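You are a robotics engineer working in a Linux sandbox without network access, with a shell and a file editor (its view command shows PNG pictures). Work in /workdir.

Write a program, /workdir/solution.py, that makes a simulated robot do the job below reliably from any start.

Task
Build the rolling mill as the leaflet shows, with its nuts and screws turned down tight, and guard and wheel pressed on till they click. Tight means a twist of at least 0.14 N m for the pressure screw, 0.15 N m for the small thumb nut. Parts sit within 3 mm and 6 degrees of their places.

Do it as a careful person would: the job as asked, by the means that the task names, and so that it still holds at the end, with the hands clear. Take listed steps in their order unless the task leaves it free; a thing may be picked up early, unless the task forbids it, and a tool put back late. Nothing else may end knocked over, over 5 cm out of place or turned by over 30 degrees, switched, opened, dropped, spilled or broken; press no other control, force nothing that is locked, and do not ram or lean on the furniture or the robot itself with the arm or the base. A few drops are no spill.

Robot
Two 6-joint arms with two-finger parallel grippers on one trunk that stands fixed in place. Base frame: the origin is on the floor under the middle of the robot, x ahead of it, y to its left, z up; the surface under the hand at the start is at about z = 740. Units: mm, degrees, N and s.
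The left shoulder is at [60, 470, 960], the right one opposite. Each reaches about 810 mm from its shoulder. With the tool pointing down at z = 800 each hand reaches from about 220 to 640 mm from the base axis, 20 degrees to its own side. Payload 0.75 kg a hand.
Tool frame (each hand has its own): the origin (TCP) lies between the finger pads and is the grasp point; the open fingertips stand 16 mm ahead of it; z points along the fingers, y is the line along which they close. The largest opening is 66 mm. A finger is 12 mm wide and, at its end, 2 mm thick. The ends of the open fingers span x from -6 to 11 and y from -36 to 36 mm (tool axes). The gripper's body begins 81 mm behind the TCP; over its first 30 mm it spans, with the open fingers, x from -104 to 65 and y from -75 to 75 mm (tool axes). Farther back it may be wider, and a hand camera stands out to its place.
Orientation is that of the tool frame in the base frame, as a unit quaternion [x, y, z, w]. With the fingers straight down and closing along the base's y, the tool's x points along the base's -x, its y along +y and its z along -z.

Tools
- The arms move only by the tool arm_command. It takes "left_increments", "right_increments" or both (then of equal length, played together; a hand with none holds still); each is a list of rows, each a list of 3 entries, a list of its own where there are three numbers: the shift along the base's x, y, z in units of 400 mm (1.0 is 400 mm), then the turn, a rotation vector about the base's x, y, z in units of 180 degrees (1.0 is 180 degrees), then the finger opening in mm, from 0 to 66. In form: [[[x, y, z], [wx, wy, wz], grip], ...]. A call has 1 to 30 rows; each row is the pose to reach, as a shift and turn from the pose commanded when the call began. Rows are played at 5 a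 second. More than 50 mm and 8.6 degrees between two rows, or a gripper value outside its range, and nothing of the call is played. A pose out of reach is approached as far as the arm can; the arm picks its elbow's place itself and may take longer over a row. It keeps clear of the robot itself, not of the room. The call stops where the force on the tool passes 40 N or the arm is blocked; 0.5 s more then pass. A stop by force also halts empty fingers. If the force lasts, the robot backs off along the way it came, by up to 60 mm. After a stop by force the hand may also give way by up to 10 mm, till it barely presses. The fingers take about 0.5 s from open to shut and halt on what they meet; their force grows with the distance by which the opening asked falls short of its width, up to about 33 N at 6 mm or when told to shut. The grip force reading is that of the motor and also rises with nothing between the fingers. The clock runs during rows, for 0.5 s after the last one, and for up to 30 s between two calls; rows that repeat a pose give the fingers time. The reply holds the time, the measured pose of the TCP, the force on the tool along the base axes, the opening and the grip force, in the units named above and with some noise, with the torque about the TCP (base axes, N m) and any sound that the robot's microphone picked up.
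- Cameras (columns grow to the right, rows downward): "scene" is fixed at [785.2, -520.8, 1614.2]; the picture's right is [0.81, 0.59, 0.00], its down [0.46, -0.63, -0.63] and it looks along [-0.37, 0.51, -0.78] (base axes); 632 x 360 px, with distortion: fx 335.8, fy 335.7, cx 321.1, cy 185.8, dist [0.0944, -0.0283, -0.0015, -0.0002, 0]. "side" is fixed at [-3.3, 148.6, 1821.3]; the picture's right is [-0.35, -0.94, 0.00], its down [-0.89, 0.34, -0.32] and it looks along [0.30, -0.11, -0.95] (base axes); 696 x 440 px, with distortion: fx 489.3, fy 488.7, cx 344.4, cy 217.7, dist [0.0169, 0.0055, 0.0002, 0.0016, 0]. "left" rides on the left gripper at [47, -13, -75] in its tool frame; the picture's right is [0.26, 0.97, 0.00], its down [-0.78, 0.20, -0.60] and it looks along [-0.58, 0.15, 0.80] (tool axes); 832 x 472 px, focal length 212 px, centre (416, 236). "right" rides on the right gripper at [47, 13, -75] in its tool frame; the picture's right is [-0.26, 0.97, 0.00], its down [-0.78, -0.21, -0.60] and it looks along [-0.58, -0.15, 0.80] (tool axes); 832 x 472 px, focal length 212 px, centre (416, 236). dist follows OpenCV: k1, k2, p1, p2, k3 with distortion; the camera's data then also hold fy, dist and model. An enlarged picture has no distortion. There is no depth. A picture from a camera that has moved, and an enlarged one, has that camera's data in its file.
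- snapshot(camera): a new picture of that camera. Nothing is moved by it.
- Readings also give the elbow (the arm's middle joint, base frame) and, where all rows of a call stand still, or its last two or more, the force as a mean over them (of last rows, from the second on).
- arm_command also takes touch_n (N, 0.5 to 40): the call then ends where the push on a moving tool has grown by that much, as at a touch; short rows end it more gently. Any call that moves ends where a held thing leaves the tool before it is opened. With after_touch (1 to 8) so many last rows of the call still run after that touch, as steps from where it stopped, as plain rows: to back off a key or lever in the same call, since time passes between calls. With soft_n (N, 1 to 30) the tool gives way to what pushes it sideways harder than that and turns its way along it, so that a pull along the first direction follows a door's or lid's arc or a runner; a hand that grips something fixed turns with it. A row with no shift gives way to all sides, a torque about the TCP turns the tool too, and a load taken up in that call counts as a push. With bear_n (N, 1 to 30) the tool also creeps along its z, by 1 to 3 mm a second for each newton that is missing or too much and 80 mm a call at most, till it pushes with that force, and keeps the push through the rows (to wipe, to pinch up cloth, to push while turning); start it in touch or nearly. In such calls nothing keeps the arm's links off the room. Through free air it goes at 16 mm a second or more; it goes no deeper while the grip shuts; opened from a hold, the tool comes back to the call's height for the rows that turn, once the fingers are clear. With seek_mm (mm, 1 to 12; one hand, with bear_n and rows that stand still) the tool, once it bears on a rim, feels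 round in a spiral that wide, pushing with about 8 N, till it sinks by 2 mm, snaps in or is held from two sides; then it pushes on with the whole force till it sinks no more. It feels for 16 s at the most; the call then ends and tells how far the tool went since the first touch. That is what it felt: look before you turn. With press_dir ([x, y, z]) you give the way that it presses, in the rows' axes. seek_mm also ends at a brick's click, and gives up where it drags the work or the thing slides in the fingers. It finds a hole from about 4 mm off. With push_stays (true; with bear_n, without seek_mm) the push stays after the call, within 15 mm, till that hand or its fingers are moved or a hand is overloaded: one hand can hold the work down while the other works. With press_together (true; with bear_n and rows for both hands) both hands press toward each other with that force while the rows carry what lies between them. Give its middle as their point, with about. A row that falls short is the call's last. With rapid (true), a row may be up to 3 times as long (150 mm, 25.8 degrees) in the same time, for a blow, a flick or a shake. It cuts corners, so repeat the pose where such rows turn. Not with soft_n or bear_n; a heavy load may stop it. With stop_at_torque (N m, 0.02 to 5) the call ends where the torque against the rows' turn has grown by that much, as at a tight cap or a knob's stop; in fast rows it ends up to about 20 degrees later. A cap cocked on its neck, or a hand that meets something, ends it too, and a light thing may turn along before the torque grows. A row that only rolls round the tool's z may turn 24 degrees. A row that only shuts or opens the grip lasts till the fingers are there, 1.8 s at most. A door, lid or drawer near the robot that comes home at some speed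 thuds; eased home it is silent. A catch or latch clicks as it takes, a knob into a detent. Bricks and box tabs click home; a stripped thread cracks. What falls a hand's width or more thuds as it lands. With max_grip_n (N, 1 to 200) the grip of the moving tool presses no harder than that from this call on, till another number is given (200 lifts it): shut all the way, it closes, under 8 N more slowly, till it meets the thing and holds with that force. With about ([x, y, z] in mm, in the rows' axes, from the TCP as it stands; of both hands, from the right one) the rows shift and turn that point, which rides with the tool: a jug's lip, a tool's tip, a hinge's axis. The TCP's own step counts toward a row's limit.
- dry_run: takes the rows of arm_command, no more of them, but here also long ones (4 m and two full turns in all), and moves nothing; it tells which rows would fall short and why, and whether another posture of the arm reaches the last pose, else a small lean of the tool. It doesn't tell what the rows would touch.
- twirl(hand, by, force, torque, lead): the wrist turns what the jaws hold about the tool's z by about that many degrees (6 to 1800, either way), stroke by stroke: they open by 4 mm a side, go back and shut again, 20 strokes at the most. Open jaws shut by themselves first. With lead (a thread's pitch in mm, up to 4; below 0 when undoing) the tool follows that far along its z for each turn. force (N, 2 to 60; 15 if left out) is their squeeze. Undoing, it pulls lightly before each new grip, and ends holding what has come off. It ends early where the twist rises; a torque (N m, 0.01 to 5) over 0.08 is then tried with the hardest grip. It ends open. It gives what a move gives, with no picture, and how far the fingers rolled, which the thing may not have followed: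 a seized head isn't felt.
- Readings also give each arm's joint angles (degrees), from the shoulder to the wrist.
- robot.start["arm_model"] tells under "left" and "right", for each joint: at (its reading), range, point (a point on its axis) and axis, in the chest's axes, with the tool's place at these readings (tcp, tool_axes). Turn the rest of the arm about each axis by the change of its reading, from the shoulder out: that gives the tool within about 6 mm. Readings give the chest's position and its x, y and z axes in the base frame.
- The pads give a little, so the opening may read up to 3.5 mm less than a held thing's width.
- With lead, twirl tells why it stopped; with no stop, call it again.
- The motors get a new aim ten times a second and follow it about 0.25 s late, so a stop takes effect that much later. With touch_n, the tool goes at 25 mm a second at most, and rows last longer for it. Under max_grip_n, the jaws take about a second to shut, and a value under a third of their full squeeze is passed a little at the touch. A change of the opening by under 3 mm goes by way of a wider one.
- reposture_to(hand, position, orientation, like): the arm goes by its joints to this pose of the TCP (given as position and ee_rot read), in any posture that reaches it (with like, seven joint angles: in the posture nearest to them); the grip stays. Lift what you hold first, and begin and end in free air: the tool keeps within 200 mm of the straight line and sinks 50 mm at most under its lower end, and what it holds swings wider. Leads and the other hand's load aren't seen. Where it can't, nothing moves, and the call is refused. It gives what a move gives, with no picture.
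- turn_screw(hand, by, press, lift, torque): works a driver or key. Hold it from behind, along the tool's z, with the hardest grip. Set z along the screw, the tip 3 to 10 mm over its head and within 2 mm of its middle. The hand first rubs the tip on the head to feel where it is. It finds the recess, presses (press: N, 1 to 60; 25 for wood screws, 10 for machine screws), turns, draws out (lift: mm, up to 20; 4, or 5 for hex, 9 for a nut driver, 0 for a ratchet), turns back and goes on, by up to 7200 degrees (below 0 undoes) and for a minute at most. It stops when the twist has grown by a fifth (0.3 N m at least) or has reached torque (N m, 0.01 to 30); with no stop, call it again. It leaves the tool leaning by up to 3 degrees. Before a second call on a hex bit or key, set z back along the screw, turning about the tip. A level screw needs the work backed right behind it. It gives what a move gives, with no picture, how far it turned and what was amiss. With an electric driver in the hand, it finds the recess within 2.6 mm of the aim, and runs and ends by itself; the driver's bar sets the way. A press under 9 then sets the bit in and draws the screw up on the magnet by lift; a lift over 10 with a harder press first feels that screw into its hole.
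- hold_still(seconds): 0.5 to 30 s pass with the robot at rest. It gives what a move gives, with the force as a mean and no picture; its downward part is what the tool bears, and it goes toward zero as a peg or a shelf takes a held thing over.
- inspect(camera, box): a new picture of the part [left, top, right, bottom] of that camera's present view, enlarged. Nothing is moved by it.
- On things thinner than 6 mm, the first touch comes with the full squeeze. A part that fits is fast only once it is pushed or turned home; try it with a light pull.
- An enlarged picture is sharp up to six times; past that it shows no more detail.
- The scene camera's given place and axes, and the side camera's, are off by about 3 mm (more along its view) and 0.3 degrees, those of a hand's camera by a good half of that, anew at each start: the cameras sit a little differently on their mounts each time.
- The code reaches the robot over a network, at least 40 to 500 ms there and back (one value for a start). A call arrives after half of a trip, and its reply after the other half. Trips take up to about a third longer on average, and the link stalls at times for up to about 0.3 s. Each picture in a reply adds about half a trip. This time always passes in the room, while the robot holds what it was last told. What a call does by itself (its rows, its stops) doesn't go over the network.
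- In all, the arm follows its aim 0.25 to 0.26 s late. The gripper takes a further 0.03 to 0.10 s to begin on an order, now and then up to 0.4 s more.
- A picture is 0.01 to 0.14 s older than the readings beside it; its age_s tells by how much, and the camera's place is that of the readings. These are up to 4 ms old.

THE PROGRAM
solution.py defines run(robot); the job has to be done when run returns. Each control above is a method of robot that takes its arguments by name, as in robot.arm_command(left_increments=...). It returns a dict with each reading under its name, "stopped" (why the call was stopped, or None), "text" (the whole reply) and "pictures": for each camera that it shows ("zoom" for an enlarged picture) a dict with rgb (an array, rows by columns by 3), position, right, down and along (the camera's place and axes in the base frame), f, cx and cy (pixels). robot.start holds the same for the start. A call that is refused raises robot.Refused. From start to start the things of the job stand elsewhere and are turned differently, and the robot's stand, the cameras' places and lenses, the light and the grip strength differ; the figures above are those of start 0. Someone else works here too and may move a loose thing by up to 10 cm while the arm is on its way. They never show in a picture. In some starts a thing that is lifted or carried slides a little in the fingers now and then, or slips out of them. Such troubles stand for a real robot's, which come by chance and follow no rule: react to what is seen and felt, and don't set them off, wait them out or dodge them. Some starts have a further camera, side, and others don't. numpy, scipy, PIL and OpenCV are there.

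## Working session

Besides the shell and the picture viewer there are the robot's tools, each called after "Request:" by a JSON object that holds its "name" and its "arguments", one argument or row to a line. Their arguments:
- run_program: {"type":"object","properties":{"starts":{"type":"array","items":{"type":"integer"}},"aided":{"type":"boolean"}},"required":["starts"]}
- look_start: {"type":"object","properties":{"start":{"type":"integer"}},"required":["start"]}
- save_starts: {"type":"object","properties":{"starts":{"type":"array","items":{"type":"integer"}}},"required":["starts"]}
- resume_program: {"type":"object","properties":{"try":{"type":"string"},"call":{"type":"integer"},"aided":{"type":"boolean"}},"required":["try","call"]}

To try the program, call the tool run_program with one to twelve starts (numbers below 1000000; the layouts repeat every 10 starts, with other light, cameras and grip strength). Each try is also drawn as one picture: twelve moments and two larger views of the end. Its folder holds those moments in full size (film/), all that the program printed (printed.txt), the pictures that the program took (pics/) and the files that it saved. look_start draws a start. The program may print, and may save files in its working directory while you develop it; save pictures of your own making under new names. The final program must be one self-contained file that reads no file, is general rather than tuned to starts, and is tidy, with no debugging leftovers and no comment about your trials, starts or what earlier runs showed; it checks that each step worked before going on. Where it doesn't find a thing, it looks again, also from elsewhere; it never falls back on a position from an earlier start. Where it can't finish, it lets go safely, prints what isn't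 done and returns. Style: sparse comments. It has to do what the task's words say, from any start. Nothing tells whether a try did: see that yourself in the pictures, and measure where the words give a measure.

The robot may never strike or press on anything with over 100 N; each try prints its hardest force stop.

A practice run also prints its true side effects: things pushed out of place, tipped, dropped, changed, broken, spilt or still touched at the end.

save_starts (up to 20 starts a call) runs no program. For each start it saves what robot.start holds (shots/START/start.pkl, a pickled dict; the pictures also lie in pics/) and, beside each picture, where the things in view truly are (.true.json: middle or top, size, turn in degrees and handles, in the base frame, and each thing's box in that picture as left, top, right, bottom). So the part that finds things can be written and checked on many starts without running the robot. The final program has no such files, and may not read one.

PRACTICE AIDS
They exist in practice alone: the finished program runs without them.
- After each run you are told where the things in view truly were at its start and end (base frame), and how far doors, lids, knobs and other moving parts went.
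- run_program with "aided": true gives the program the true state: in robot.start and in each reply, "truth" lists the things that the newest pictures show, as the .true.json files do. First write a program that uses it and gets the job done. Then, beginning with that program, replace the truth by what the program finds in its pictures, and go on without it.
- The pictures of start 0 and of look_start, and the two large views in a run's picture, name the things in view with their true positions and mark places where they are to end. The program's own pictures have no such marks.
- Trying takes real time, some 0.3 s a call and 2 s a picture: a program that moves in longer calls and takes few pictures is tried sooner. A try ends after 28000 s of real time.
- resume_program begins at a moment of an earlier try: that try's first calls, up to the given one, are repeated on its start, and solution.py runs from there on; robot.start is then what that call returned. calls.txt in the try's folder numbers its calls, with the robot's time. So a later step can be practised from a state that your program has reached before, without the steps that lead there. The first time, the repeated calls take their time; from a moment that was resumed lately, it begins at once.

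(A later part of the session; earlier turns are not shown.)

```bash
cd /workdir; cat src/30_arm.py src/35_terrain.py src/40_scene.py
```

```text
# ---------------------------------------------------------------- arms

UPPER, FORE, HAND = np.hypot(60, 300), 300.0, 200.0
CRANK = np.degrees(np.arctan2(60, 300))
LOWEST = np.array([-100, -60, 22, -150, 14, -168])
HIGHEST = np.array([110, 66, 150, 150, 120, 168])
OPEN = 66
# The robot's own platform lies behind this x and under this z; these points of a hand must keep out of it.
PLATFORM = 205, 843
HULL = np.concatenate([grid((-7, 11), 36, (16, 16), 99), grid(37, 57, (-50, -50), 120),
                       grid((-102, 38), 13, (-97, -97), 70), grid(20, 63, (-80, -80), 130),
                       grid(28, 28, (-200, -140), 99)])


def stiction(q):
    """How far a soft joint's command must lie ahead of it before it moves."""
    return np.array([0.13, 0.85 + 0.47 * np.sin(np.radians(q[1] + CRANK)), 0.44, 0.12, 0.23, 0.17])


def sag(q):
    return np.array([0, 0.9 + 0.9 * np.sin(np.radians(q[1] + CRANK)), 0.35, 0, 0, 0])


def lead(q, slack):
    return slack * stiction(q) - sag(q)


class Arm:
    """Joint vectors are as read; poses are true ones, with the joints' offsets taken in."""

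    def __init__(self, robot, name):
        self.robot, self.name = robot, name
        self.sign = 1 if name == 'right' else -1
        self.shoulder = np.array([60, -470 * self.sign, 960.0])
        self.errors = np.zeros(12)
        self.read(robot.start)
        self.given_mount = inv(self.fk(self.q)) @ camera_pose(robot.start['pictures'][name])
        self.grip, self.table_hue = OPEN, None
        self.slack, self.trim = np.zeros(6), np.zeros(6)
        self.want, self.aim = self.q, self.q - (0, 0.45, 0.18, 0, 0.07, 0)

    def fk(self, q):
        q = np.moveaxis(np.asarray(q), -1, 0)
        s = self.sign
        return (shift(self.shoulder) @ turn(Z, s * q[0]) @ turn(Y, q[1]) @ shift(60, 0, 300)
                @ turn(Y, q[2]) @ shift(0, 0, FORE) @ turn(Z, s * q[3]) @ turn(Y, q[4])
                @ turn(Z, s * q[5]) @ shift(0, 0, HAND))

    def wrist(self, T):
        return T[..., :3, 3] - HAND * T[..., :3, 2] - self.shoulder

    def ik(self, T):
        x, y, z = np.moveaxis(self.wrist(T), -1, 0)
        d = np.sqrt(x * x + y * y + z * z)
        bearing, lean = np.degrees([np.arctan2(y, x), np.arctan2(np.hypot(x, y), z)])
        upper, fore = (lean + s * np.degrees(np.arccos(np.clip((a * a + d * d - b * b) / (2 * a * d), -1, 1)))
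                       for s, a, b in ((-1, UPPER, FORE), (1, FORE, UPPER)))
        M = turn(Y, -fore) @ turn(Z, -bearing) @ T
        roll, bend, spin = np.degrees([np.arctan2(M[..., 1, 2], M[..., 0, 2]),
                                       np.arccos(np.clip(M[..., 2, 2], -1, 1)),
                                       np.arctan2(M[..., 2, 1], -M[..., 2, 0])])
        s = self.sign
        return np.stack([s * bearing, upper - CRANK, fore - upper + CRANK, s * roll, bend, s * spin], -1)

    def joints(self, T):
        return self.ik(T) - self.errors[:6]

    def strain(self, T):
        """What a pose costs: infinite out of reach, rising toward a stretched arm."""
        stretch = np.maximum(norm(self.wrist(T), axis=-1) - 555, 0)
        near = stretch < 38
        q, cost = self.joints(T[near]), np.full(near.shape, np.inf)
        bent = (np.maximum(35 - q[:, 4], 0) / 15) ** 2 + (q[:, 3] / 90) ** 2 + (q[:, 5] / 150) ** 4
        able = ((q > LOWEST) & (q < HIGHEST)).all(1)
        low = able & (T[near][:, 0, 3] < 400) & (T[near][:, 2, 3] < 900)
        able[low] = ~(apply(self.fk(q[low]), HULL)[..., ::2] < PLATFORM).all(2).any(1)
        cost[near] = np.where(able, (stretch[near] / 22) ** 2 + bent, np.inf)
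        return cost

    def true_poses(self, q, errors=None):
        """The tool's pose and the camera's."""
        errors = self.errors if errors is None else errors
        tool = self.fk(q + errors[:6])
        return tool, tool @ nudged(self.given_mount, errors[6:])

    @property
    def pose(self):
        return self.fk(self.q + self.errors[:6])

    @property
    def goal(self):
        return self.fk(self.want + self.errors[:6])

    def read(self, reply):
        T = shift(reply[self.name + '_position'])
        T[:3, :3] = Rotation.from_quat(reply[self.name + '_ee_rot']).as_matrix()
        self.q, self.gap = self.ik(T), reply[self.name + '_finger_gap']
        self.force, self.reply = np.array(reply[self.name + '_ft_force']), reply

    def send(self, aims, **options):
        for chunk in np.array_split(aims, -(-len(aims) // 21)):
            steps = step_between(self.fk(self.aim), self.fk(chunk))
            rows = [[(s[3:] / 400).tolist(), (s[:3] / 180).tolist(), float(self.grip)] for s in steps]
            self.read(self.robot.arm_command(**{self.name + '_increments': rows}, **options))
            self.aim = chunk[-1]
            trace(self, 'play', len(chunk))  # DEV
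            if self.reply['stopped'] or 'out of reach' in self.reply['text']:
                self.aim, self.trim = self.q, np.zeros(6)
                self.want = self.q - lead(self.q, self.slack)
                return False
        return True

    def play(self, path, rest=0, **options):
        """Follows joint vectors, leading each joint by its stiction the way that it moves."""
        aims = [self.aim]
        for q in path:
            self.slack = np.clip(self.slack + (q - self.want) / 0.12, -1, 1)
            self.want = np.array(q)
            aim = self.want + self.trim + lead(q, self.slack)
            step = step_between(self.fk(aims[-1]), self.fk(aim))
            count = int(max(norm(step[:3]) / 8.2, norm(step[3:]) / 47)) + 1
            aims += list(np.linspace(aims[-1], aim, count + 1)[1:])
        return self.send(aims[1:] + aims[-1:] * rest, **options)

    def settle(self):
        """In free air: where the arm has come to rest well off its goal, its command lies off as well."""
        miss = step_between(self.goal, self.pose)
        if norm(miss[:3]) > 3 or norm(miss[3:]) > 12:
            log('  settle', miss)  # DEV
            self.aim = self.aim + self.q - self.want
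            self.play([self.want], rest=3)

    def slopes(self, pivot):
        """How the pose, about a point of the tool, changes with each joint."""
        return step_between(self.pose, self.fk(self.q + self.errors[:6] + np.eye(6) * 0.1), pivot).T * 10

    def straight(self, A, B, pace=20.0):
        step = step_between(A, B)
        return self.joints(blend(A, B, int(max(norm(step[:3]) / 6, norm(step[3:]) / pace)) + 1))

    def line(self, T, pace=20.0, rest=0, **options):
        return self.play(self.straight(self.goal, T, pace), rest, **options)

    def sweep(self, A, B):
        """Joint vectors from A to B, with a soft start and end."""
        path = np.linspace(self.joints(A), self.joints(B), 41)
        steps = step_between(self.fk(path[:-1]), self.fk(path[1:]))
        rows = np.maximum(norm(steps[:, :3], axis=1) / 7.2, norm(steps[:, 3:], axis=1) / 38)
        rows = np.r_[0, np.cumsum(rows)]
        speeds = np.minimum(0.35 + 0.35 * np.arange(int(rows[-1]) + 3), 1)
        at = np.cumsum(np.minimum(speeds, speeds[::-1]))
        return np.transpose([np.interp(at / at[-1] * rows[-1], rows, q) for q in path.T])

    def raised(self, T, z):
        """T lifted to z, and drawn toward the shoulder as far as the reach demands."""
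        T = shift(0, 0, max(z - T[2, 3], 0)) @ T
        wrist = self.wrist(T)
        room = np.sqrt(max(max(585, min(norm(wrist), 590)) ** 2 - wrist[2] ** 2, 0))
        return shift(*unit(wrist[:2]) * min(room - norm(wrist[:2]), 0), 0) @ T

    def steer(self, way, pivot):
        """Trims, in free air, for what the soft joints fall short by; sideways with the light wrist."""
        slopes, across = self.slopes(pivot)[3:], np.eye(3) - np.outer(way, way)
        short = self.want - self.q
        change = short * (0.35, 0.35, 0.35, 0, 0, 0.7)
        sideways = across @ slopes[:, 3:5]
        change[3:5] = 0.7 * np.linalg.solve(sideways.T @ sideways + np.eye(2), sideways.T @ slopes @ (short - change))
        self.trim = self.trim + change

    def creep(self, T, way, pivot=(0, 0, 0), stride=5.0):
        """Goes to T in short strides, steering before each."""
        for pose in blend(self.goal, T, int(norm(step_between(self.goal, T)[3:]) / stride) + 1):
            self.steer(way, pivot)
            if not self.play([self.joints(pose)], rest=1):
                return False
            log('    creep', step_between(self.goal, self.pose, pivot), self.force)  # DEV
        return True

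    def swing(self, T):
        """Goes to T against a load, making up for what the waist and the wrist yield."""
        path = self.straight(self.goal, T, 8)
        for q in [*path, *[path[-1]] * 6]:
            if norm(step_between(self.pose, T)[3:]) < 5:
                break
            self.trim = np.clip(self.trim + 0.8 * (self.want - self.q) * (1, 0, 0, 1, 1, 0), -9, 9)
            if not self.play([q], rest=1):
                return False
            log('    swing', step_between(T, self.pose), self.force, self.trim, self.gap)  # DEV
        return True

    def relax(self):
        """Takes the strain off the joints where they stand."""
        self.trim = np.zeros(6)
        self.play([self.q], rest=1)

    def jaws(self, opening):
        self.grip = float(np.clip(opening, 0, OPEN))
        self.send([self.aim])

    def snapshot(self):
        return View(self.robot.snapshot(camera=self.name)['pictures'][self.name], self)

    def zoom(self, pixels):
        """An enlarged picture of what the given pixels of the whole view span."""
        low, high = np.clip(pixels.min(0), 0, (832, 472)), np.clip(pixels.max(0), 0, (832, 472))
        size = np.array([832, 472]) * np.clip(((high - low) / (832, 472)).max(), 1 / 6, 0.9)
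        corner = np.clip((low + high - size) / 2, 0, (832, 472) - size)
        box = [int(v) for v in (*corner, *(corner + size))]
        return View(self.robot.inspect(camera=self.name, box=box)['pictures']['zoom'], self)

    def pixels(self, points):
        local = apply(inv(self.true_poses(self.q)[1]), points)
        return np.array([416, 236]) + 212 * local[:, :2] / np.maximum(local[:, 2:], 5)

    def sees(self, points):
        tool, camera = self.true_poses(self.q)
        hidden = finger_shape(round(self.gap)).hides(apply(inv(tool), points), apply(inv(tool), camera[:3, 3]))
        return ~hidden & (abs(self.pixels(points) - (416, 236)) < (410, 230)).all(1)

    def close_up(self, shape, T, margin=4.0):
        corners = apply(T, shape.corners)
        pixels = self.pixels(corners)
        slack = margin * 212 / norm(corners.mean(0) - self.true_poses(self.q)[1][:3, 3]) + 2
        return self.zoom(np.r_[pixels - slack, pixels + slack])

    def viewpoints(self, point, distance):
        """Tool poses that have the point in the open part of the camera's view."""
        attitudes = (turn(Z, np.arange(0, 360, 20))[:, None, None] @ turn(Y, [1, 12, 24, 36, 48])[:, None]
                     @ DOWN @ turn(Z, np.arange(0, 360, 30))).reshape(-1, 4, 4)
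        return shift(point) @ attitudes @ shift(-self.given_mount[:3, 3] - distance * unit((-0.08, 0, 1)))



# ---------------------------------------------------------------- room to move

CORNER, EXTENT = np.array([100, -800]), np.array([852, 1600])
CELL = 4
CELLS = np.dstack(np.mgrid[:EXTENT[0]:CELL, :EXTENT[1]:CELL]) + CORNER + CELL / 2


def footprint(canvas, points, value, cell=1):
    cells = np.round(((points[:, :2] - CORNER) / cell)[:, ::-1] * 8).astype('i4')
    cv2.fillConvexPoly(canvas, cv2.convexHull(cells), float(value), shift=3)


def sample(chart, points):
    """What a chart of the table, of any fineness, holds under the points."""
    cells = (points[..., :2] - CORNER + 0.5) * (len(chart) / EXTENT[0])
    cells = np.clip(cells, 0, np.array(chart.shape) - 1).astype('i4')
    return chart[cells[..., 0], cells[..., 1]]


class Terrain:
    """The height of whatever stands on the table, a cell to the mm."""

    def __init__(self, backdrop, things):
        heights = np.full(EXTENT, TABLE, 'f4')
        heights[:PLATFORM[0] - CORNER[0] - 12] = PLATFORM[1] - 12
        solids = [apply(T, solid) for shape, T in things for solid in shape.solids]
        for solid in sorted(solids, key=lambda s: s[:, 2].max()):
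            footprint(heights, solid, solid[:, 2].max())
        self.maps = {0: np.maximum(heights, backdrop.repeat(CELL, 0).repeat(CELL, 1))}

    def height(self, points, margin):
        if margin not in self.maps:
            disc = cv2.getStructuringElement(cv2.MORPH_ELLIPSE if margin < 8 else cv2.MORPH_RECT,
                                             (2 * margin + 1,) * 2)
            self.maps[margin] = cv2.dilate(self.maps[0], disc)
        return sample(self.maps[margin], points)

    def room(self, poses, points, margin):
        """How far the points, carried by each pose, stay above all that is within margin of them."""
        points = apply(poses.astype('f4'), points.astype('f4'))
        return (points[..., 2] - self.height(points, margin)).min(-1)


def charted(views, masks, z):
    """For each cell of the table, the share of the views of it in which it lies in the mask."""
    points = np.dstack([CELLS, np.full(CELLS.shape[:2], z)])
    votes, weights = np.zeros((2, *CELLS.shape[:2]))
    for view, mask in zip(views, masks):
        pixels = view.project(points).astype('f4')
        mask, seen = (cv2.remap(m.astype('u1'), pixels, None, cv2.INTER_NEAREST)
                      for m in (mask, view.uncovered(margin=4)))
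        weight = seen * (300 / norm(points - view.pose[:3, 3], axis=2)) ** 4
        votes, weights = votes + weight * mask, weights + weight
    return votes / (weights + 0.01)

# ---------------------------------------------------------------- the scene

FRAME_SPOTS = (480, 30), (400, 30), (580, 30), (480, 180), (480, -120)


class Scene:
    """Where things are, and how the arms truly stand."""

    def __init__(self, robot):
        self.robot = robot
        self.arms = [Arm(robot, 'left'), Arm(robot, 'right')]
        self.frames, self.sightings = [], []
        self.parts, self.boards, self.overviews = [], [], []
        far = (CELLS[..., 0] > 660) & (abs(CELLS[..., 1] - 75) < 325)
        self.backdrop = (TABLE + np.where(far, 260, 145 * (CELLS[..., 0] > 200))).astype('f4')
        self.inland = None
        self.busy = None

    @property
    def frame(self):
        return self.frames[-1]

    def things(self, but=(), boards=True):
        things = [(FRAME, self.frame)] if self.frames and FRAME not in but else []
        return things + self.boards * boards + [
            (part.kind.shape, part.pose if part.seat is None else self.frame @ part.seat)
            for part in self.parts if part not in but]

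    def terrain(self, but=()):
        return Terrain(self.backdrop, self.things(but))

    def travel(self, arm, T, load=(), terrain=None, opening=None, rest=1):
        """Rises, crosses at the lowest height that is clear, and comes down to T."""
        terrain = terrain or self.terrain()
        if self.busy is not arm:
            self.park(self.busy)
            self.busy = arm
        points = np.r_[hand_points(max(arm.gap, opening or 0)), np.reshape(load, (-1, 3))]
        for z in np.arange(min(arm.goal[2, 3], T[2, 3]), TABLE + 360, 12):
            A, B = arm.raised(arm.goal, z), arm.raised(T, z)
            across = np.linspace(arm.joints(A), arm.joints(B), 30) + arm.errors[:6]
            if terrain.room(arm.fk(across), points, 14).min() > 16:
                break
        path = [arm.straight(arm.goal, A, 25), arm.sweep(A, B), arm.straight(B, T, 25)]
        arm.grip, arm.trim = arm.grip if opening is None else opening, np.zeros(6)
        if not arm.play(np.concatenate(path), rest):
            raise Trouble(f'the {arm.name} arm met something on its way')
        if rest > 2:
            arm.settle()

    def park(self, arm):
        if arm:
            self.busy = arm
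            self.travel(arm, shift(250, -500 * arm.sign, TABLE + 250) @ DOWN, rest=0)
            self.busy = None

    def look(self, arm, point, distance, wrist=None, unlike=None):
        """Brings the point into view, with the least motion or with the wrist's joints as given."""
        terrain, poses = self.terrain(), arm.viewpoints(point, distance)
        joints = arm.joints(poses)
        cost = arm.strain(poses) + norm(joints - arm.want, axis=1) / 30
        if wrist is not None:
            cost += norm(joints[:, (3, 5)] - wrist, axis=1) / 8
        if unlike is not None:
            cost += np.maximum(35 - angle(poses[:, :3, 2], unlike), 0) / 3
        for k in np.argsort(cost)[:300]:
            if cost[k] < np.inf and terrain.room(poses[k], hand_points(OPEN), 14) > 20:
                self.travel(arm, poses[k], terrain=terrain, opening=OPEN, rest=3)
                return True
        return False

    def note(self, view, fit):
        """Adds a sighting of the frame and fits the arms' errors and the frame's place to all."""
        to_camera = np.kron(np.eye(2), view.pose[:3, :3].T)
        spread = np.linalg.inv(to_camera @ fit.weight @ to_camera.T + 1e-4 * np.eye(6))
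        weight = np.linalg.cholesky(np.linalg.inv(spread + np.diag([0.05] * 3 + [0.2] * 3) ** 2)).T
        self.sightings.append((self.arms.index(view.arm), len(self.frames) - 1, view.joints,
                               inv(view.pose) @ fit.pose, weight))
        self.adjust()
        log('note', view.arm.name, fit.score, fit.seen, 'miss', self.miss, 'err', view.arm.errors, 'frame', self.frame[:2, 3], heading(self.frame))  # DEV

    def adjust(self):
        which, stand, joints, seen, weights = map(np.array, zip(*self.sightings))
        likely = np.tile([1.5, 0.4, 0.6, 3, 1.5, 2.5] + [0.2] * 3 + [1.5] * 3, 2)

        def frames(x):
            return shift(np.c_[x[24::3], x[25::3], np.full(len(self.frames), TABLE)]) @ turn(Z, x[26::3])

        def misses(x):
            cameras = np.zeros((len(which), 4, 4))
            for k, arm in enumerate(self.arms):
                cameras[which == k] = arm.true_poses(joints[which == k], x[12 * k:12 * k + 12])[1]
            steps = step_between(inv(cameras) @ frames(x)[stand], seen, FRAME.centre)
            weighed = (weights @ steps[..., None])[..., 0]
            weighed /= np.sqrt(1 + (weighed ** 2).mean(1, keepdims=True) / 4) ** 0.75
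            return np.r_[weighed.ravel(), x[:24] / likely, (x - start)[24:] / 1000]

        start = np.concatenate([arm.errors for arm in self.arms]
                               + [(T[0, 3], T[1, 3], heading(T)) for T in self.frames])
        x = least_squares(misses, start, max_nfev=12).x
        self.arms[0].errors, self.arms[1].errors, self.frames = x[:12], x[12:24], list(frames(x))
        self.miss = misses(x)[:6 * len(which)].reshape(-1, 6).std(1).round(1)[-12:]  # DEV

    def find_frame(self, arm, spots, moved=True):
        """Looks for the frame round each spot in turn, knowing nothing of how it stands."""
        for spot in spots:
            if not self.look(arm, np.r_[spot, TABLE + 50], 380):
                continue
            view = arm.snapshot()
            for blob in blobs(blue(view), 900)[:2]:
                middle = view.ground(np.argwhere(blob).mean(0)[::-1], TABLE + 35)
                if not 250 < middle[0] < 750 or abs(middle[1]) > 350 or not self.look(arm, middle, 370):
                    continue
                view = arm.zoom(arm.pixels(middle + grid(100, 100, (-35, 100), 300)))
                mask = blue(view)
                fits = [fit for blob in blobs(mask, 3000)[:1] for fit in
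                        search(FRAME, view, mask, blob, turn(Z, np.arange(0, 360, 5)), keep=3)]
                fits += [Fit(FRAME, fit.pose @ turn(Z, 180), [view], 8) for fit in fits]
                log('find', [round(float(f.score), 2) for f in fits])  # DEV
                best = max(fits, key=lambda fit: fit.score, default=None)
                if best and best.score > 0.4:
                    if moved:
                        self.frames.append(best.pose)
                    self.note(view, best)
                    return
                break
        raise Trouble('the frame was not found')

    def refind_frame(self, arm, guesses):
        """Finds the frame after it has been moved, from where the hand is if it can."""
        view, others = arm.snapshot(), self.things(but=[FRAME], boards=False)
        fit = max((Fit(FRAME, levelled(T), [view], 10, others, ON_TABLE) for T in guesses), key=lambda f: f.score)
        log('  refind', fit.score, fit.seen, step_between(guesses[0], fit.pose), fit.pose[:2, 3], heading(fit.pose))  # DEV
        if fit.score < 0.6:
            return self.find_frame(arm, [guesses[0][:2, 3], *FRAME_SPOTS])
        self.frames.append(fit.pose)
        self.note(view, fit)

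    def calibrate(self, arm):
        for distance, wrist in ((300, (-40, 80)), (220, (35, 130)), (280, (40, -20)),
                                (200, (-30, -90)), (330, (0, -130))):
            if self.look(arm, apply(self.frame, (0, 0, 55)), distance, wrist):
                view = arm.close_up(FRAME, self.frame, 10)
                fit = Fit(FRAME, self.frame, [view], 8)
                if fit.score > 0.35:
                    self.note(view, fit)
```

```bash
cd /workdir; cat src/50_plan.py src/55_haul.py src/60_work.py src/dev.py mains/m5.py
```

```text
# ---------------------------------------------------------------- planning

class Seat:
    """A part's place on the frame. It goes in along way: over travel, the last entry of it guided."""

    def __init__(self, kind, pose, travel, entry, early=0, way=-Z):
        self.kind, self.pose, self.way = kind, pose, way
        self.travel, self.entry, self.early = travel, entry, early

    def short(self, distance):
        return shift(-self.way * distance) @ self.pose


CHEEKS = 45.5, -45.5
STEPS = [[Seat(HALF, shift(x, 0, 44), 70, 70, early=18) for x in CHEEKS],
         [Seat(LONG, shift(0, 0, 60), 71, 14)],
         [Seat(DOUBLE, shift(x, 0, 60), 54, 54, early=12) for x in CHEEKS],
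         [Seat(SHORT, shift(0, 0, 93.2), 38, 14)],
         [Seat(HALF, shift(x, 0, 109.2) @ UPENDED, 21, 21, early=12) for x in CHEEKS],
         [Seat(FEED, shift(0, 58 * side, 16), 20, 20) for side in SIGNS],
         [Seat(GUARD, shift(-72, 0, 16), 96, 10)],
         [Seat(YOKE, shift(x, 0, 114), 27, 27, early=8) for x in CHEEKS],
         [Seat(NUT, shift(x, 34 * side, 128), 13, 13) for x in CHEEKS for side in SIGNS],
         [Seat(SCREW, shift(x, 0, 109.2), 22.3, 22.3) for x in CHEEKS],
         [Seat(WHEEL, shift(83, 0, 60), 15, 15, way=-X)]]

TRANSFER = 7.0
# How much wider than the part the jaws open, the margin that they then keep, and the cost of it.
LEEWAYS = (12, 4, 0.0), (8, 2, 1.5), (5, 1, 4.0)


def crowding(terrain, tools, width):
    """The cost of what stands round each tool pose, and how far the jaws may open there."""
    cost, opening, left = np.full(len(tools), np.inf), np.zeros(len(tools)), np.arange(len(tools))
    left = left[terrain.room(tools, BODY_POINTS, 5) > 4]
    tight = 2.0 * (terrain.room(tools[left], BODY_POINTS, 12) < 10)
    for spare, margin, price in LEEWAYS[::-1]:
        gap = min(width + spare, OPEN)
        fits = terrain.room(tools[left], finger_skin(gap), margin) > 0.6 + margin / 3
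        left, tight = left[fits], tight[fits]
        cost[left], opening[left] = price + tight, gap
    return cost, opening


class Holds:
    """For each grasp of a part at some pose: what it costs an arm, and the best of its twin tool poses."""

    def __init__(self, arm, kind, pose, terrain, back=40 * Z, early=0, every=1, near=None):
        grasps, widths, _ = (column[::every] for column in kind.grasps)
        tools = pose @ kind.twins[:, None] @ grasps
        cost = np.where(tools[..., 2, 2] < -0.5, 0, np.inf)
        if near is not None:
            cost[((tools[..., :3, :3] * near[:3, :3]).sum((2, 3)) < 2.85)] = np.inf
        for offset in (0 * back, back):
            able = cost < np.inf
            cost[able] = np.maximum(cost[able], arm.strain(shift(offset) @ tools[able]))
        if len(cost) > 4:
            cost[cost > np.sort(cost, 0)[7]] = np.inf
        room, opening, short = np.full(cost.shape, np.inf), np.zeros(cost.shape), np.zeros(cost.shape)
        for width, distance in itertools.product(np.unique(widths), np.linspace(0, early, early // 3 + 1)):
            able = np.nonzero((cost < np.inf) & (widths == width) & (room > distance / 4))
            price, gap = crowding(terrain, shift(unit(back) * distance) @ tools[able], width)
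            better = price + distance / 4 < room[able]
            at = tuple(index[better] for index in able)
            room[at], opening[at], short[at] = price[better] + distance / 4, gap[better], distance
        best = np.argmin(cost + room, 0), np.arange(len(grasps))
        self.arm, self.pose, self.twin = arm, pose, kind.twins[best[0]]
        self.cost, self.tool, self.opening, self.early = (cost + room)[best], tools[best], opening[best], short[best]


class Planner:
    def __init__(self, scene):
        self.scene = scene

    def at_seat(self, arm, seat, terrain, frame=None, every=1):
        frame = self.scene.frame if frame is None else frame
        back = -frame[:3, :3] @ seat.way * (seat.travel + 20)
        grasps = seat.kind.grasps[0][::every]
        if seat.kind in (NUT, SCREW):
            holds = Holds(arm, seat.kind, frame @ seat.short(seat.entry), terrain, 20 * Z, 0, every)
            holds.cost[grasps[:, 2, 2] > -0.999] = np.inf
            return holds
        return Holds(arm, seat.kind, frame @ seat.pose, terrain, back, seat.early, every)

    def free_spots(self, kind, terrain, avoid=None):
        """A few places on the bare table, spread over the ground that the arms reach."""
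        points = CELLS[::3, ::3].reshape(-1, 2)
        radius = kind.shape.radius
        room = sum((terrain.height(points, int(radius) + margin) < TABLE + height).astype(int)
                   for margin, height in ((3, 1), (10, 1), (25, 20), (45, 50), (75, 90)))
        able = ((terrain.height(points, int(radius) + 3) < TABLE + 1)
                & (sample(self.scene.inland, points) > radius + 20))
        if avoid is not None:
            able &= KDTree(avoid[:, :2]).query(points)[0] > radius + 25
            able &= Delaunay(avoid[avoid[:, 2] < TABLE + 1, :2]).find_simplex(points) < 0
        points, room = points[able], room[able]
        reach = np.transpose([norm(points - arm.shoulder[:2], axis=1) for arm in self.scene.arms])
        wishes = (520, 520), (470, 630), (630, 470), (545, 620), (620, 545), (440, 1100), (1100, 440)
        picks = {np.argmin((np.maximum(reach - wish, 0) ** 2).sum(1) / 900 - 2 * room
                           + np.abs(reach - 450).min(1) / 100) for wish in wishes if len(points)}
        return points[sorted(picks)]

    def stops(self, kind, terrain, avoid=None):
        """Poses in which a part can be set down on its way."""
        return [resting(kind.shape, turn(Z, yaw) @ rest, spot)
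                for spot in self.free_spots(kind, terrain, avoid)
                for rest, yaws in kind.rests[:kind.steady] for yaw in range(0, yaws, 30)]

    def route(self, part, seat, haul=None):
        """The cost of taking a part to its seat, the arm for the first leg, and where that leg ends.

        With a haul of the frame to come, the first leg ends on the table and clear of that haul.
        """
        kind, arms, terrain = part.kind, self.scene.arms, self.scene.terrain([part])
        poor, best, site = kind.grasps[2], (np.inf, None, None), (terrain, None)
        if haul is None:
            best = min(((np.min(Holds(arm, kind, part.pose, terrain).cost + poor + self.at_seat(arm, seat, *site).cost),
                         arm, seat) for arm in arms), key=lambda route: route[0])
            if best[0] < TRANSFER + 4:
                return best
            stops = self.stops(kind, terrain)
        else:
            site = Terrain(self.scene.backdrop, []), haul[-1].end
            swept = np.concatenate([shove.swept for shove in haul] + [apply(haul[-1].end, FRAME_RIM * 1.3)])
            stops = self.stops(kind, terrain, swept[swept[:, 2] < TABLE + 2 * kind.shape.radius + 15])
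        if not stops:
            return best
        every = len(poor) // 350 * 2 + 1
        poor = poor[::every]
        start = np.array([Holds(arm, kind, part.pose, terrain, every=every).cost + poor for arm in arms])
        end = np.array([self.at_seat(arm, seat, *site, every).cost + poor for arm in arms])
        halts = np.array([[Holds(arm, kind, T, terrain, every=every).cost for arm in arms] for T in stops])
        to_go = (halts + end).min((1, 2)) + TRANSFER
        onward = (halts + to_go[:, None, None]).min(0) + poor
        to_go = np.minimum(to_go, (halts + onward).min((1, 2)) + TRANSFER)
        totals = (halts + start).min(2) + np.minimum(to_go, np.inf if haul is None else 50)[:, None]
        stop, arm = np.unravel_index(totals.argmin(), totals.shape)
        return (totals.min(), arms[arm], stops[stop]) if totals.min() < best[0] else best

    def frame_cost(self, frames):
        """How awkward the work is with the frame at each of these poses."""
        def least(point, attitudes, prices):
            tools = frames[:, None] @ shift(point) @ np.concatenate([attitudes @ T for T in HALF_TURNS])
            return np.min([np.minimum(arm.strain(tools).min(1) + price, 12 + price + np.maximum(
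                norm(arm.wrist(tools), axis=2).min(1) - 590, 0) / 4) for arm, price in zip(self.scene.arms, prices)], 0)

        upright = DOWN @ turn(Z, [0, 90])
        across = turn(X, [-15, 0, 15]) @ DOWN
        along = across @ turn(Z, 90)
        cost = least((-7, 0, 140), across, (0, 99)) * 2
        cost += least((98, 0, 60), turn(X, [-50, -35, 35, 50]) @ shift(0, 0, 55) @ along[1], (20, 0))
        for x in CHEEKS:
            cost += least((x, 0, 140), along, (0, 4)) * 2 + least((x, 0, 205), upright, (3, 0)) * 2
            cost += sum(least((x, 34 * side, 172), upright, (3, 0)) for side in SIGNS) * 2
        return cost

    def haul(self):
        """The shoves that bring the frame within easy reach, each with its arm and what is in its way."""
        scene, shoves = self.scene, Shoves()
        loose = [part for part in scene.parts if part.seat is None and part.kind not in (LONG, SHORT, WHEEL)]
        fixed, touched = scene.terrain(loose + [FRAME]), Bystanders(loose)
        frames, spent, swept, plans = scene.frame[None], np.zeros(1), np.zeros(1, int), [[]]
        best = self.frame_cost(frames)[0] - 2, []
        for _ in range(16):
            tools = frames[:, None, None] @ shoves.tools
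            strains = np.array([arm.strain(tools).max(2) for arm in scene.arms])
            node, k = np.nonzero(strains.min(0) < np.inf)
            ends = frames[node] @ shoves.motions[k]
            hand = apply(tools[node, k].astype('f4'), shoves.hand).reshape(len(k), -1, 3)
            rims = apply(ends, FRAME_RIM)
            clear = ((fixed.height(hand, 9) + 8 < hand[..., 2]).all(1) & (fixed.height(rims, 9) < TABLE + 1).all(1)
                     & (sample(scene.inland, apply(ends, FRAME_RIM * 0.8)) > 0).all(1))
            near = touched(hand) | touched(rims)
            paid = spent[node] + 1 + strains.min(0)[node, k] / 3
            cost = paid + TRANSFER * touched.among(swept[node] | near).sum(1)
            order = np.argsort(np.where(clear, cost, np.inf))[:clear.sum()]
            places = np.c_[ends[order, :2, 3] / 10, ends[order, :2, 0] * 8].round()
            order = order[np.unique(places, axis=0, return_index=True)[1]]
            if not len(order):
                break
            total = cost[order] + self.frame_cost(ends[order])
            order = order[np.argsort(total)[:60]]
            plans = [plans[node[i]] + [Shove(scene.arms[strains[:, node[i], k[i]].argmin()], shoves.tools[k[i]],
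                                             np.r_[hand[i], rims[i]], touched.named(near[i]), ends[i])] for i in order]
            frames, spent, swept = ends[order], paid[order], (swept[node] | near)[order]
            if total.min() < best[0]:
                best = total.min(), plans[0]
            elif len(plans[0]) > len(best[1]) + 3:
                break
        log('haul', best[0], 'stay', self.frame_cost(scene.frame[None]), ''.join(s.arm.name[0] for s in best[1]), [(*s.end[:2, 3].round().astype(int).tolist(), round(heading(s.end))) for s in best[1][:1] + best[1][-1:]], [p.kind.name for p in {p for s in best[1] for p in s.in_way}])  # DEV
        return best[1]


FRAME_RIM = np.concatenate([grid((-88, 64), (y, y), (0, 0), 12) for y in (-76, 76)]
                           + [grid((x, x), 76, (0, 0), 12) for x in (-88, 64)])
Shove = collections.namedtuple('Shove', 'arm tools swept in_way end')


class Bystanders:
    """Tells, as bits, which of some parts each set of points comes too near."""

    def __init__(self, parts):
        self.parts, self.bits = parts, 1 << np.arange(len(parts))
        self.chart, self.taller = np.zeros(CELLS.shape[:2], int), np.zeros(400, int)
        for part, bit in zip(parts, self.bits):
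            corners, cells = apply(part.pose, part.kind.shape.corners), np.zeros(self.chart.shape, 'u1')
            footprint(cells, corners, 1, CELL)
            self.chart[grown(cells, 4) > 0] |= bit
            self.taller[:int(corners[:, 2].max() - TABLE) + 12] |= bit

    def __call__(self, points):
        heights = np.clip(points[..., 2] - TABLE, 0, 399).astype(int)
        return np.bitwise_or.reduce(sample(self.chart, points) & self.taller[heights], 1)

    def among(self, bits):
        return np.expand_dims(bits, -1) & self.bits > 0

    def named(self, bits):
        return list(itertools.compress(self.parts, self.among(bits)))


@functools.lru_cache
class Shoves:
    """Ways to move the frame with one pad of the open hand: by a swing of the wrist, as the big joints rub.

    tools: the tool's pose before and after; motions: the frame's pose after; all on the frame as it stood.
    """

    def __init__(self):
        faces = [((0, b * 44.2, 31), b * Y, stroke) for b in SIGNS for stroke in (25, 50)]
        for a, b, stroke in itertools.product(SIGNS, SIGNS, (20, 36)):
            faces += [((a * 45.5, b * y, 66), s * b * Y, stroke) for y, s in ((16, 1), (46, -1))]
            faces += [((a * x, b * 37, 62), s * a * X, stroke) for x, s in ((37.6, 1), (53.4, -1))]
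        found, hand = [], hand_points(OPEN)
        for (point, way, stroke), tilt, side in itertools.product(faces, (0, 36, -36, 49, -49, 62, -62), SIGNS):
            attitude = turn(way, tilt) @ turn(Z, np.degrees(np.arctan2(-way[0], way[1])) + 90 - 90 * side) @ DOWN
            axis = np.cross(attitude[:3, 2], way)
            start = shift(point - 5 * way) @ turn(axis, -5) @ attitude @ shift(0, side * OPEN / 2, -4)
            end = about(apply(start, -HAND * Z), turn(axis, np.degrees((stroke + 5) / HAND))) @ start
            motion = shoved(np.array(point), way, stroke)
            after = inv(motion) @ shift(-7 * way) @ end
            if all(FRAME.distance(apply(T @ shift(0, 0, -back), hand)).min() > margin
                   for T, margin in ((start, 2), (after, 0)) for back in (0, 15, 30)):
                found.append(((start, end), motion))
        self.tools, self.motions = map(np.array, zip(*found))
        self.hand = np.r_[finger_skin(OPEN)[::7], BODY_POINTS[::2]].astype('f4')


def shoved(point, way, stroke):
    """Where the frame gets to as a point of it is moved: it swings in behind that point."""
    frame = np.eye(4)
    for _ in range(6):
        lever = frame[:3, :3] @ ((point + 8 * X) * (1, 1, 0))
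        swerve = np.degrees(np.cross(lever, way)[2] / (lever @ lever + 58 ** 2))
        frame = nudged(frame, np.r_[0, 0, swerve, way] * stroke / 6, point)
    return frame


# ---------------------------------------------------------------- handling

class Load:
    """A part in a hand; hold is its pose in the tool's axes."""

    def __init__(self, arm, part, hold, width):
        self.arm, self.part, self.hold, self.width = arm, part, hold, width
        self.kind, self.shape = part.kind, part.kind.shape

    @property
    def pose(self):
        return self.arm.pose @ self.hold

    @property
    def points(self):
        return apply(self.hold, self.shape.corners)

    def check(self):
        if not -5 < self.arm.gap - self.width < 2.5:
            raise Trouble(f'the {self.kind.name} is not in the fingers')

    def measure(self, others):
        """Finds how the part really sits between the pads."""
        self.check()
        view = self.arm.close_up(self.shape, self.pose, 5)
        axes = np.kron(np.eye(2), view.tool[:3, :3])
        prior = axes @ np.diag(np.array([0.7, 3, 0.7, 2, 1, 1.5]) ** -2) @ axes.T
        fit = Fit(self.shape, self.pose, [view], 4, others, prior)
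        log('  held', self.kind.name, fit.score, fit.seen, step_between(self.hold, inv(view.tool) @ fit.pose, self.shape.centre), self.arm.gap)  # DEV
        show(view, [(self.shape, fit.pose)], others)  # DEV
        self.hold = inv(view.tool) @ fit.pose


class Fitter:
    def __init__(self, robot):
        self.robot, self.scene = robot, Scene(robot)
        self.planner = Planner(self.scene)

    def standoff(self, arm, tool, terrain, distance=45):
        """A pose behind the given one from which the open hand can look at the work."""
        for rise in range(0, 100, 10):
            T = arm.raised(tool @ shift(0, 0, -distance), tool[2, 3] - distance * tool[2, 2] + rise)
            if terrain.room(T, hand_points(OPEN), 10) > 8:
                break
        return T

    def pick(self, arm, part, onward):
        """Grasps and lifts a part, by the grasp that suits both where it lies and the onward costs."""
        scene, kind = self.scene, part.kind
        grasps, widths, poor = kind.grasps
        seen_from = None
        for _ in range(4):
            terrain, pose = scene.terrain([part]), scene.bedded(part)
            holds = Holds(arm, kind, pose, terrain)
            if seen_from is not None:
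                near = Holds(arm, kind, pose, terrain, near=seen_from)
                holds = near if (near.cost + poor + onward).min() < (holds.cost + poor + onward).min() + 2.5 else holds
            k = (holds.cost + poor + onward).argmin()
            if (holds.cost + onward)[k] == np.inf:
                raise Trouble(f'there is no grasp for the {kind.name}')
            tool = part.pose @ inv(pose) @ holds.tool[k]
            if seen_from is not None and near is holds:
                break
            scene.travel(arm, self.standoff(arm, tool, scene.terrain()), opening=OPEN, rest=3)
            if not scene.examine(arm, part):
                scene.parts.remove(part)
                raise Trouble(f'the {kind.name} is not where it was')
            scene.review(arm, part)
            seen_from = tool
        log('pick', arm.name, kind.name, part.middle, 'cost', holds.cost[k], poor[k], onward[k], 'tilt', angle(tool[:3, 2], -Z), 'open', holds.opening[k], widths[k])  # DEV
        way = tool[:3, 2]
        depth = 16 - apply(inv(tool) @ part.pose, kind.shape.corners)[:, 2].min()
        arm.grip = holds.opening[k]
        arm.line(shift(-way * (min(depth, 22) + 12)) @ tool, 10, rest=2)
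        if not arm.creep(tool, way, (0, 0, 10), 7):
            raise Trouble(f'the hand met something by the {kind.name}')
        load = Load(arm, part, inv(arm.pose) @ part.pose, widths[k])
        load.grasp, load.hold = k, shift(0, -(apply(load.hold, apply(inv(part.pose) @ tool, (0, 0, 0))))[1], 0) @ load.hold
        arm.jaws(0)
        log('  gap', arm.gap, arm.force)  # DEV
        load.check()
        arm.line(shift(0, 0, 40) @ arm.goal, 10)
        load.check()
        return load

    def let_go(self, arm, opening, back=35):
        arm.jaws(opening)
        arm.line(arm.goal @ shift(0, 0, -back), 9, rest=1)

    def set_down(self, load, pose):
        arm, part, scene = load.arm, load.part, self.scene
        terrain = scene.terrain([part])
        holds = Holds(arm, load.kind, pose, terrain)
        target = pose @ holds.twin[load.grasp] @ inv(self.twin_held(load))
        scene.travel(arm, shift(0, 0, 22) @ target @ inv(load.hold), load.points, terrain, rest=2)
        load.measure(scene.things([part], boards=False))
        arm.line(shift(0, 0, 14) @ target @ inv(load.hold), 8, rest=1)
        arm.creep(shift(0, 0, 3) @ target @ inv(load.hold), -Z, load.hold[:3, 3], 6)
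        arm.line(shift(0, 0, -6) @ arm.goal, 3, rest=1)
        part.pose = load.pose
        log('set down', load.kind.name, step_between(target, part.pose), arm.force)  # DEV
        self.let_go(arm, max(holds.opening[load.grasp], load.width + 5))
        arm.jaws(OPEN)
        if not scene.examine(arm, part, 8):
            scene.parts.remove(part)

    def twin_held(self, load):
        """The twin turn between the part as it was seen and as its grasp is listed."""
        twins, grasp = load.kind.twins, load.kind.grasps[0][load.grasp]
        steps = step_between(load.hold @ twins @ grasp, np.eye(4))
        return twins[norm(steps, axis=1).argmin()]

    def hover(self, load, seat):
        """Carries a part to just short of its seat; the seat's twin that it takes, and how it is let go."""
        arm, scene = load.arm, self.scene
        terrain = scene.terrain([load.part])
        holds, k = self.planner.at_seat(arm, seat, terrain), load.grasp
        twin = holds.twin[k] @ inv(self.twin_held(load))
        scene.travel(arm, scene.frame @ seat.short(seat.travel + 18) @ twin @ inv(load.hold), load.points, terrain, rest=3)
        return twin, holds.opening[k], holds.early[k]

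    def aim(self, load, seat, twin):
        """Measures part and frame in one camera; the tool's pose with the part seated, and the way in."""
        scene, arm = self.scene, load.arm
        load.measure(scene.things([load.part], boards=False))
        load.part.pose = load.pose
        fit = scene.sight_frame(arm, apply(seat.short(seat.entry - 5), load.shape.centre * (1, 1, 0) + grid(28, 40, 12, 99)))
        if fit.score < 0.35:
            raise Trouble('the frame is not where it was')
        return fit.pose @ seat.pose @ twin @ inv(load.hold), fit.pose[:3, :3] @ seat.way

    def engage(self, load, seat, twin, depth):
        """Brings the part to its seat's mouth and in by depth; tries again where it lands on the rim."""
        arm = load.arm
        for _ in range(5):
            tool, way = self.aim(load, seat, twin)
            arm.creep(shift(-way * (seat.entry + 2)) @ tool, way, load.hold[:3, 3])
            before = step_between(tool, arm.pose, load.hold[:3, 3])
            arm.line(shift(way * (depth + 2)) @ arm.goal, 3, rest=1)
            left = (tool[:3, 3] - arm.pose[:3, 3]) @ way
            log('  engage', seat.kind.name, 'before', before, 'in', seat.entry - left, 'of', depth, step_between(tool, arm.pose, load.hold[:3, 3]), arm.force)  # DEV
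            if seat.entry - left > depth - 4:
                return tool, way
            arm.line(shift(-way * (seat.entry + 15)) @ tool, 6, rest=2)
        raise Trouble(f'the {seat.kind.name} does not go in')

    def insert(self, load, seat):
        arm, part = load.arm, load.part
        twin, opening, early = self.hover(load, seat)
        tool, way = self.engage(load, seat, twin, min(9, seat.entry - early))
        arm.line(shift(way * (2 - early if not early else -early)) @ tool, 6, rest=2)
        log('  in', seat.kind.name, 'early', early, step_between(tool, arm.pose, load.hold[:3, 3]), arm.force)  # DEV
        arm.jaws(opening)
        arm.line(shift(-way * (min(seat.travel, 60) + 20)) @ arm.goal, 9, rest=2)
        part.seat = seat.pose @ twin
        arm.jaws(OPEN)
        self.seated(arm, part)

    def seated(self, arm, part):
        scene = self.scene
        frame = scene.sight_frame(arm, apply(part.seat, part.kind.shape.centre + grid(30, 40, 20, 99))).pose
        others = [(FRAME, frame)] + [(p.kind.shape, frame @ p.seat) for p in scene.parts if p.seat is not None and p is not part]
        view = arm.close_up(part.kind.shape, frame @ part.seat, 8)
        fit = Fit(part.kind.shape, frame @ part.seat, [view], 4, others)
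        show(view, [(part.kind.shape, fit.pose)], others)  # DEV
        log('seated', part.kind.name, fit.score, fit.seen, step_between(part.seat, inv(frame) @ fit.pose, part.kind.shape.centre))  # DEV

    def fetch(self, seat):
        """Brings a part for the seat into a hand that can fit it."""
        scene, planner = self.scene, self.planner
        for _ in range(6):
            loose = [part for part in scene.parts if part.kind is seat.kind and part.seat is None]
            routes = [(*planner.route(part, seat), part) for part in loose]
            cost, arm, end, part = min(routes, key=lambda route: route[0], default=(np.inf,) * 4)
            if cost == np.inf:
                raise Trouble(f'there is no way to bring a {seat.kind.name} to its place')
            terrain = scene.terrain([part])
            log('route', seat.kind.name, cost, arm.name, 'seat' if end is seat else end[:3, 3], arm.reply['clock'])  # DEV
            if end is seat:
                return self.pick(arm, part, planner.at_seat(arm, seat, terrain).cost)
            self.set_down(self.pick(arm, part, Holds(arm, part.kind, end, terrain).cost), end)
        raise Trouble(f'the {seat.kind.name} could not be brought to its place')

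    def bring_frame_near(self):
        scene = self.scene
        for _ in range(30):
            haul = self.planner.haul()
            if not haul:
                return
            if not haul[0].in_way:
                self.shove(haul[0])
            for part in haul[0].in_way:
                seat = next(seat for step in STEPS for seat in step if seat.kind is part.kind)
                cost, arm, end = self.planner.route(part, seat, haul)
                if cost == np.inf:
                    raise Trouble(f'the {part.kind.name} cannot be moved out of the way')
                self.set_down(self.pick(arm, part, Holds(arm, part.kind, end, scene.terrain([part])).cost), end)

    def shove(self, shove):
        scene, arm = self.scene, shove.arm
        scene.travel(arm, self.standoff(arm, scene.frame @ shove.tools[0], scene.terrain()), opening=OPEN, rest=3)
        frame = scene.sight_frame(arm, shove.tools[0][:3, 3] + grid(45, 45, 40, 99)).pose
        start, end = frame @ shove.tools
        arm.line(start @ shift(0, 0, -30), 10, rest=2)
        if not arm.creep(start, start[:3, 2], stride=11):
            raise Trouble('the hand met something by the frame')
        way = unit(end[:3, 3] - start[:3, 3])
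        done = arm.swing(end)
        arm.relax()
        log('  shove', done, step_between(end, arm.pose), arm.force)  # DEV
        arm.line(shift(-4 * way) @ arm.goal, 4)
        arm.line(arm.goal @ shift(0, 0, -45), 9, rest=3)
        scene.refind_frame(arm, blend(scene.frame, shove.end, 4)[::-1])
import pickle, time
np.set_printoptions(linewidth=200, suppress=True, precision=2)
_LOG, TRACE = [], []
def log(*a):
    if not _LOG: _LOG.append(open('log.txt', 'w'))
    print(*[f'{x:.2f}' if isinstance(x, (float, np.floating)) else re.sub(r'\s+', ' ', str(x)) for x in a], file=_LOG[0], flush=True)
def trace(arm, what, n):
    TRACE.append((arm.name, arm.reply['clock'], n, arm.q.copy(), arm.aim.copy(), arm.want.copy(), arm.slack.copy(), arm.force, arm.gap))
    if 'out of reach' in arm.reply['text']: log('SHORT', arm.name, arm.reply['clock'], arm.reply['text'].split('out of reach')[1][:200])
    if arm.reply['stopped']: log('STOP', arm.name, arm.reply['clock'], arm.reply['stopped'], arm.force)
def keep(name, thing):
    pickle.dump(thing, open(name + '.pkl', 'wb'))

_SHOWN = [0]
def show(view, things, others=()):
    im = ((view.rgb[:, :, ::-1] / 255.) ** .75 * 255).astype('u1').copy()
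    for (sh, T), colour in zip(things, ((0, 255, 0), (255, 0, 255), (0, 255, 255)) * 9):
        for x, y in view.edges(sh, T, [o for o in others if o[1] is not T])[1]: cv2.circle(im, (int(x * 16), int(y * 16)), 13, colour, -1, cv2.LINE_AA, 4)
    _SHOWN[0] += 1; cv2.imwrite(f'o{_SHOWN[0]:03d}.jpg', im, [1, 88]); log(f'    [o{_SHOWN[0]:03d}]')

def save_state(f, name):
    sc = f.scene
    keep(name, dict(arms=[{k: v for k, v in a.__dict__.items() if k not in ('robot', 'reply')} for a in sc.arms], frames=sc.frames, sightings=sc.sightings,
                    parts=[(KINDS.index(p.kind), p.pose, p.quality, p.seat, p.spread) for p in sc.parts], boards=[(BOARDS.index(s), T) for s, T in sc.boards],
                    ncalls=getattr(f.robot, 'ncalls', 0), backdrop=sc.backdrop, inland=sc.inland, busy=sc.busy and sc.arms.index(sc.busy)))
    log('SAVED', name, 'clock', max(a.reply['clock'] for a in sc.arms), 'call', getattr(f.robot, 'ncalls', None))
def load_state(robot, path):
    import types
    s = pickle.load(open(path, 'rb')); real = robot.start; robot.ncalls = s.get('ncalls', 0)
    f = Fitter(types.SimpleNamespace(start=pickle.load(open('/workdir/shots/0/start.pkl', 'rb')))); sc = f.scene; f.robot = sc.robot = robot
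    for a, d in zip(sc.arms, s['arms']):
        a.__dict__.update(d); a.robot = robot
        if real and 'clock' in real: a.reply = real
    sc.frames, sc.sightings, sc.backdrop, sc.inland = s['frames'], s['sightings'], s['backdrop'], s['inland']
    sc.boards = [(BOARDS[k], T) for k, T in s['boards']]; sc.busy = None if s['busy'] is None else sc.arms[s['busy']]
    for k, T, q, seat, spread in s['parts']:
        p = Part(KINDS[k], T, q, types.SimpleNamespace(pose=shift(400, 0, 1050))); p.seat, p.spread = seat, spread; sc.parts.append(p)
    return f
class Counting:
    """counts the calls, so that a saved state names the call to resume from"""
    def __init__(self, robot): self._r, self.ncalls, self.start, self.Refused = robot, 0, robot.start, robot.Refused
    def __getattr__(self, name):
        def call(**k):
            self.ncalls += 1
            return getattr(self._r, name)(**k)
        return call
def guarded(fn):
    import traceback
    try: fn()
    except Exception:
        log(traceback.format_exc().replace('\n', ' | ')); print(traceback.format_exc()[-600:])


def run(robot):
    f=Fitter(Counting(robot)); sc=f.scene
    def go():
        for arm in sc.arms: sc.park(arm)
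        spots=[(480,30),(400,30),(580,30)]
        for arm in sc.arms:
            sc.find_frame(arm,spots,moved=not sc.frames); sc.calibrate(arm); spots=[sc.frame[:2,3]]+spots
        sc.survey(); log('missing',[k.name for k in sc.missing()],[(p.kind.name[:5],p.middle.round(),round(float(p.quality),2)) for p in sc.parts])
        save_state(f,'surveyed')
        f.bring_frame_near(); save_state(f,'hauled')
        for i,step in enumerate(STEPS[:2]):
            for seat in step: f.insert(f.fetch(seat),seat)
            save_state(f,f'step{i}')
    guarded(go)
```

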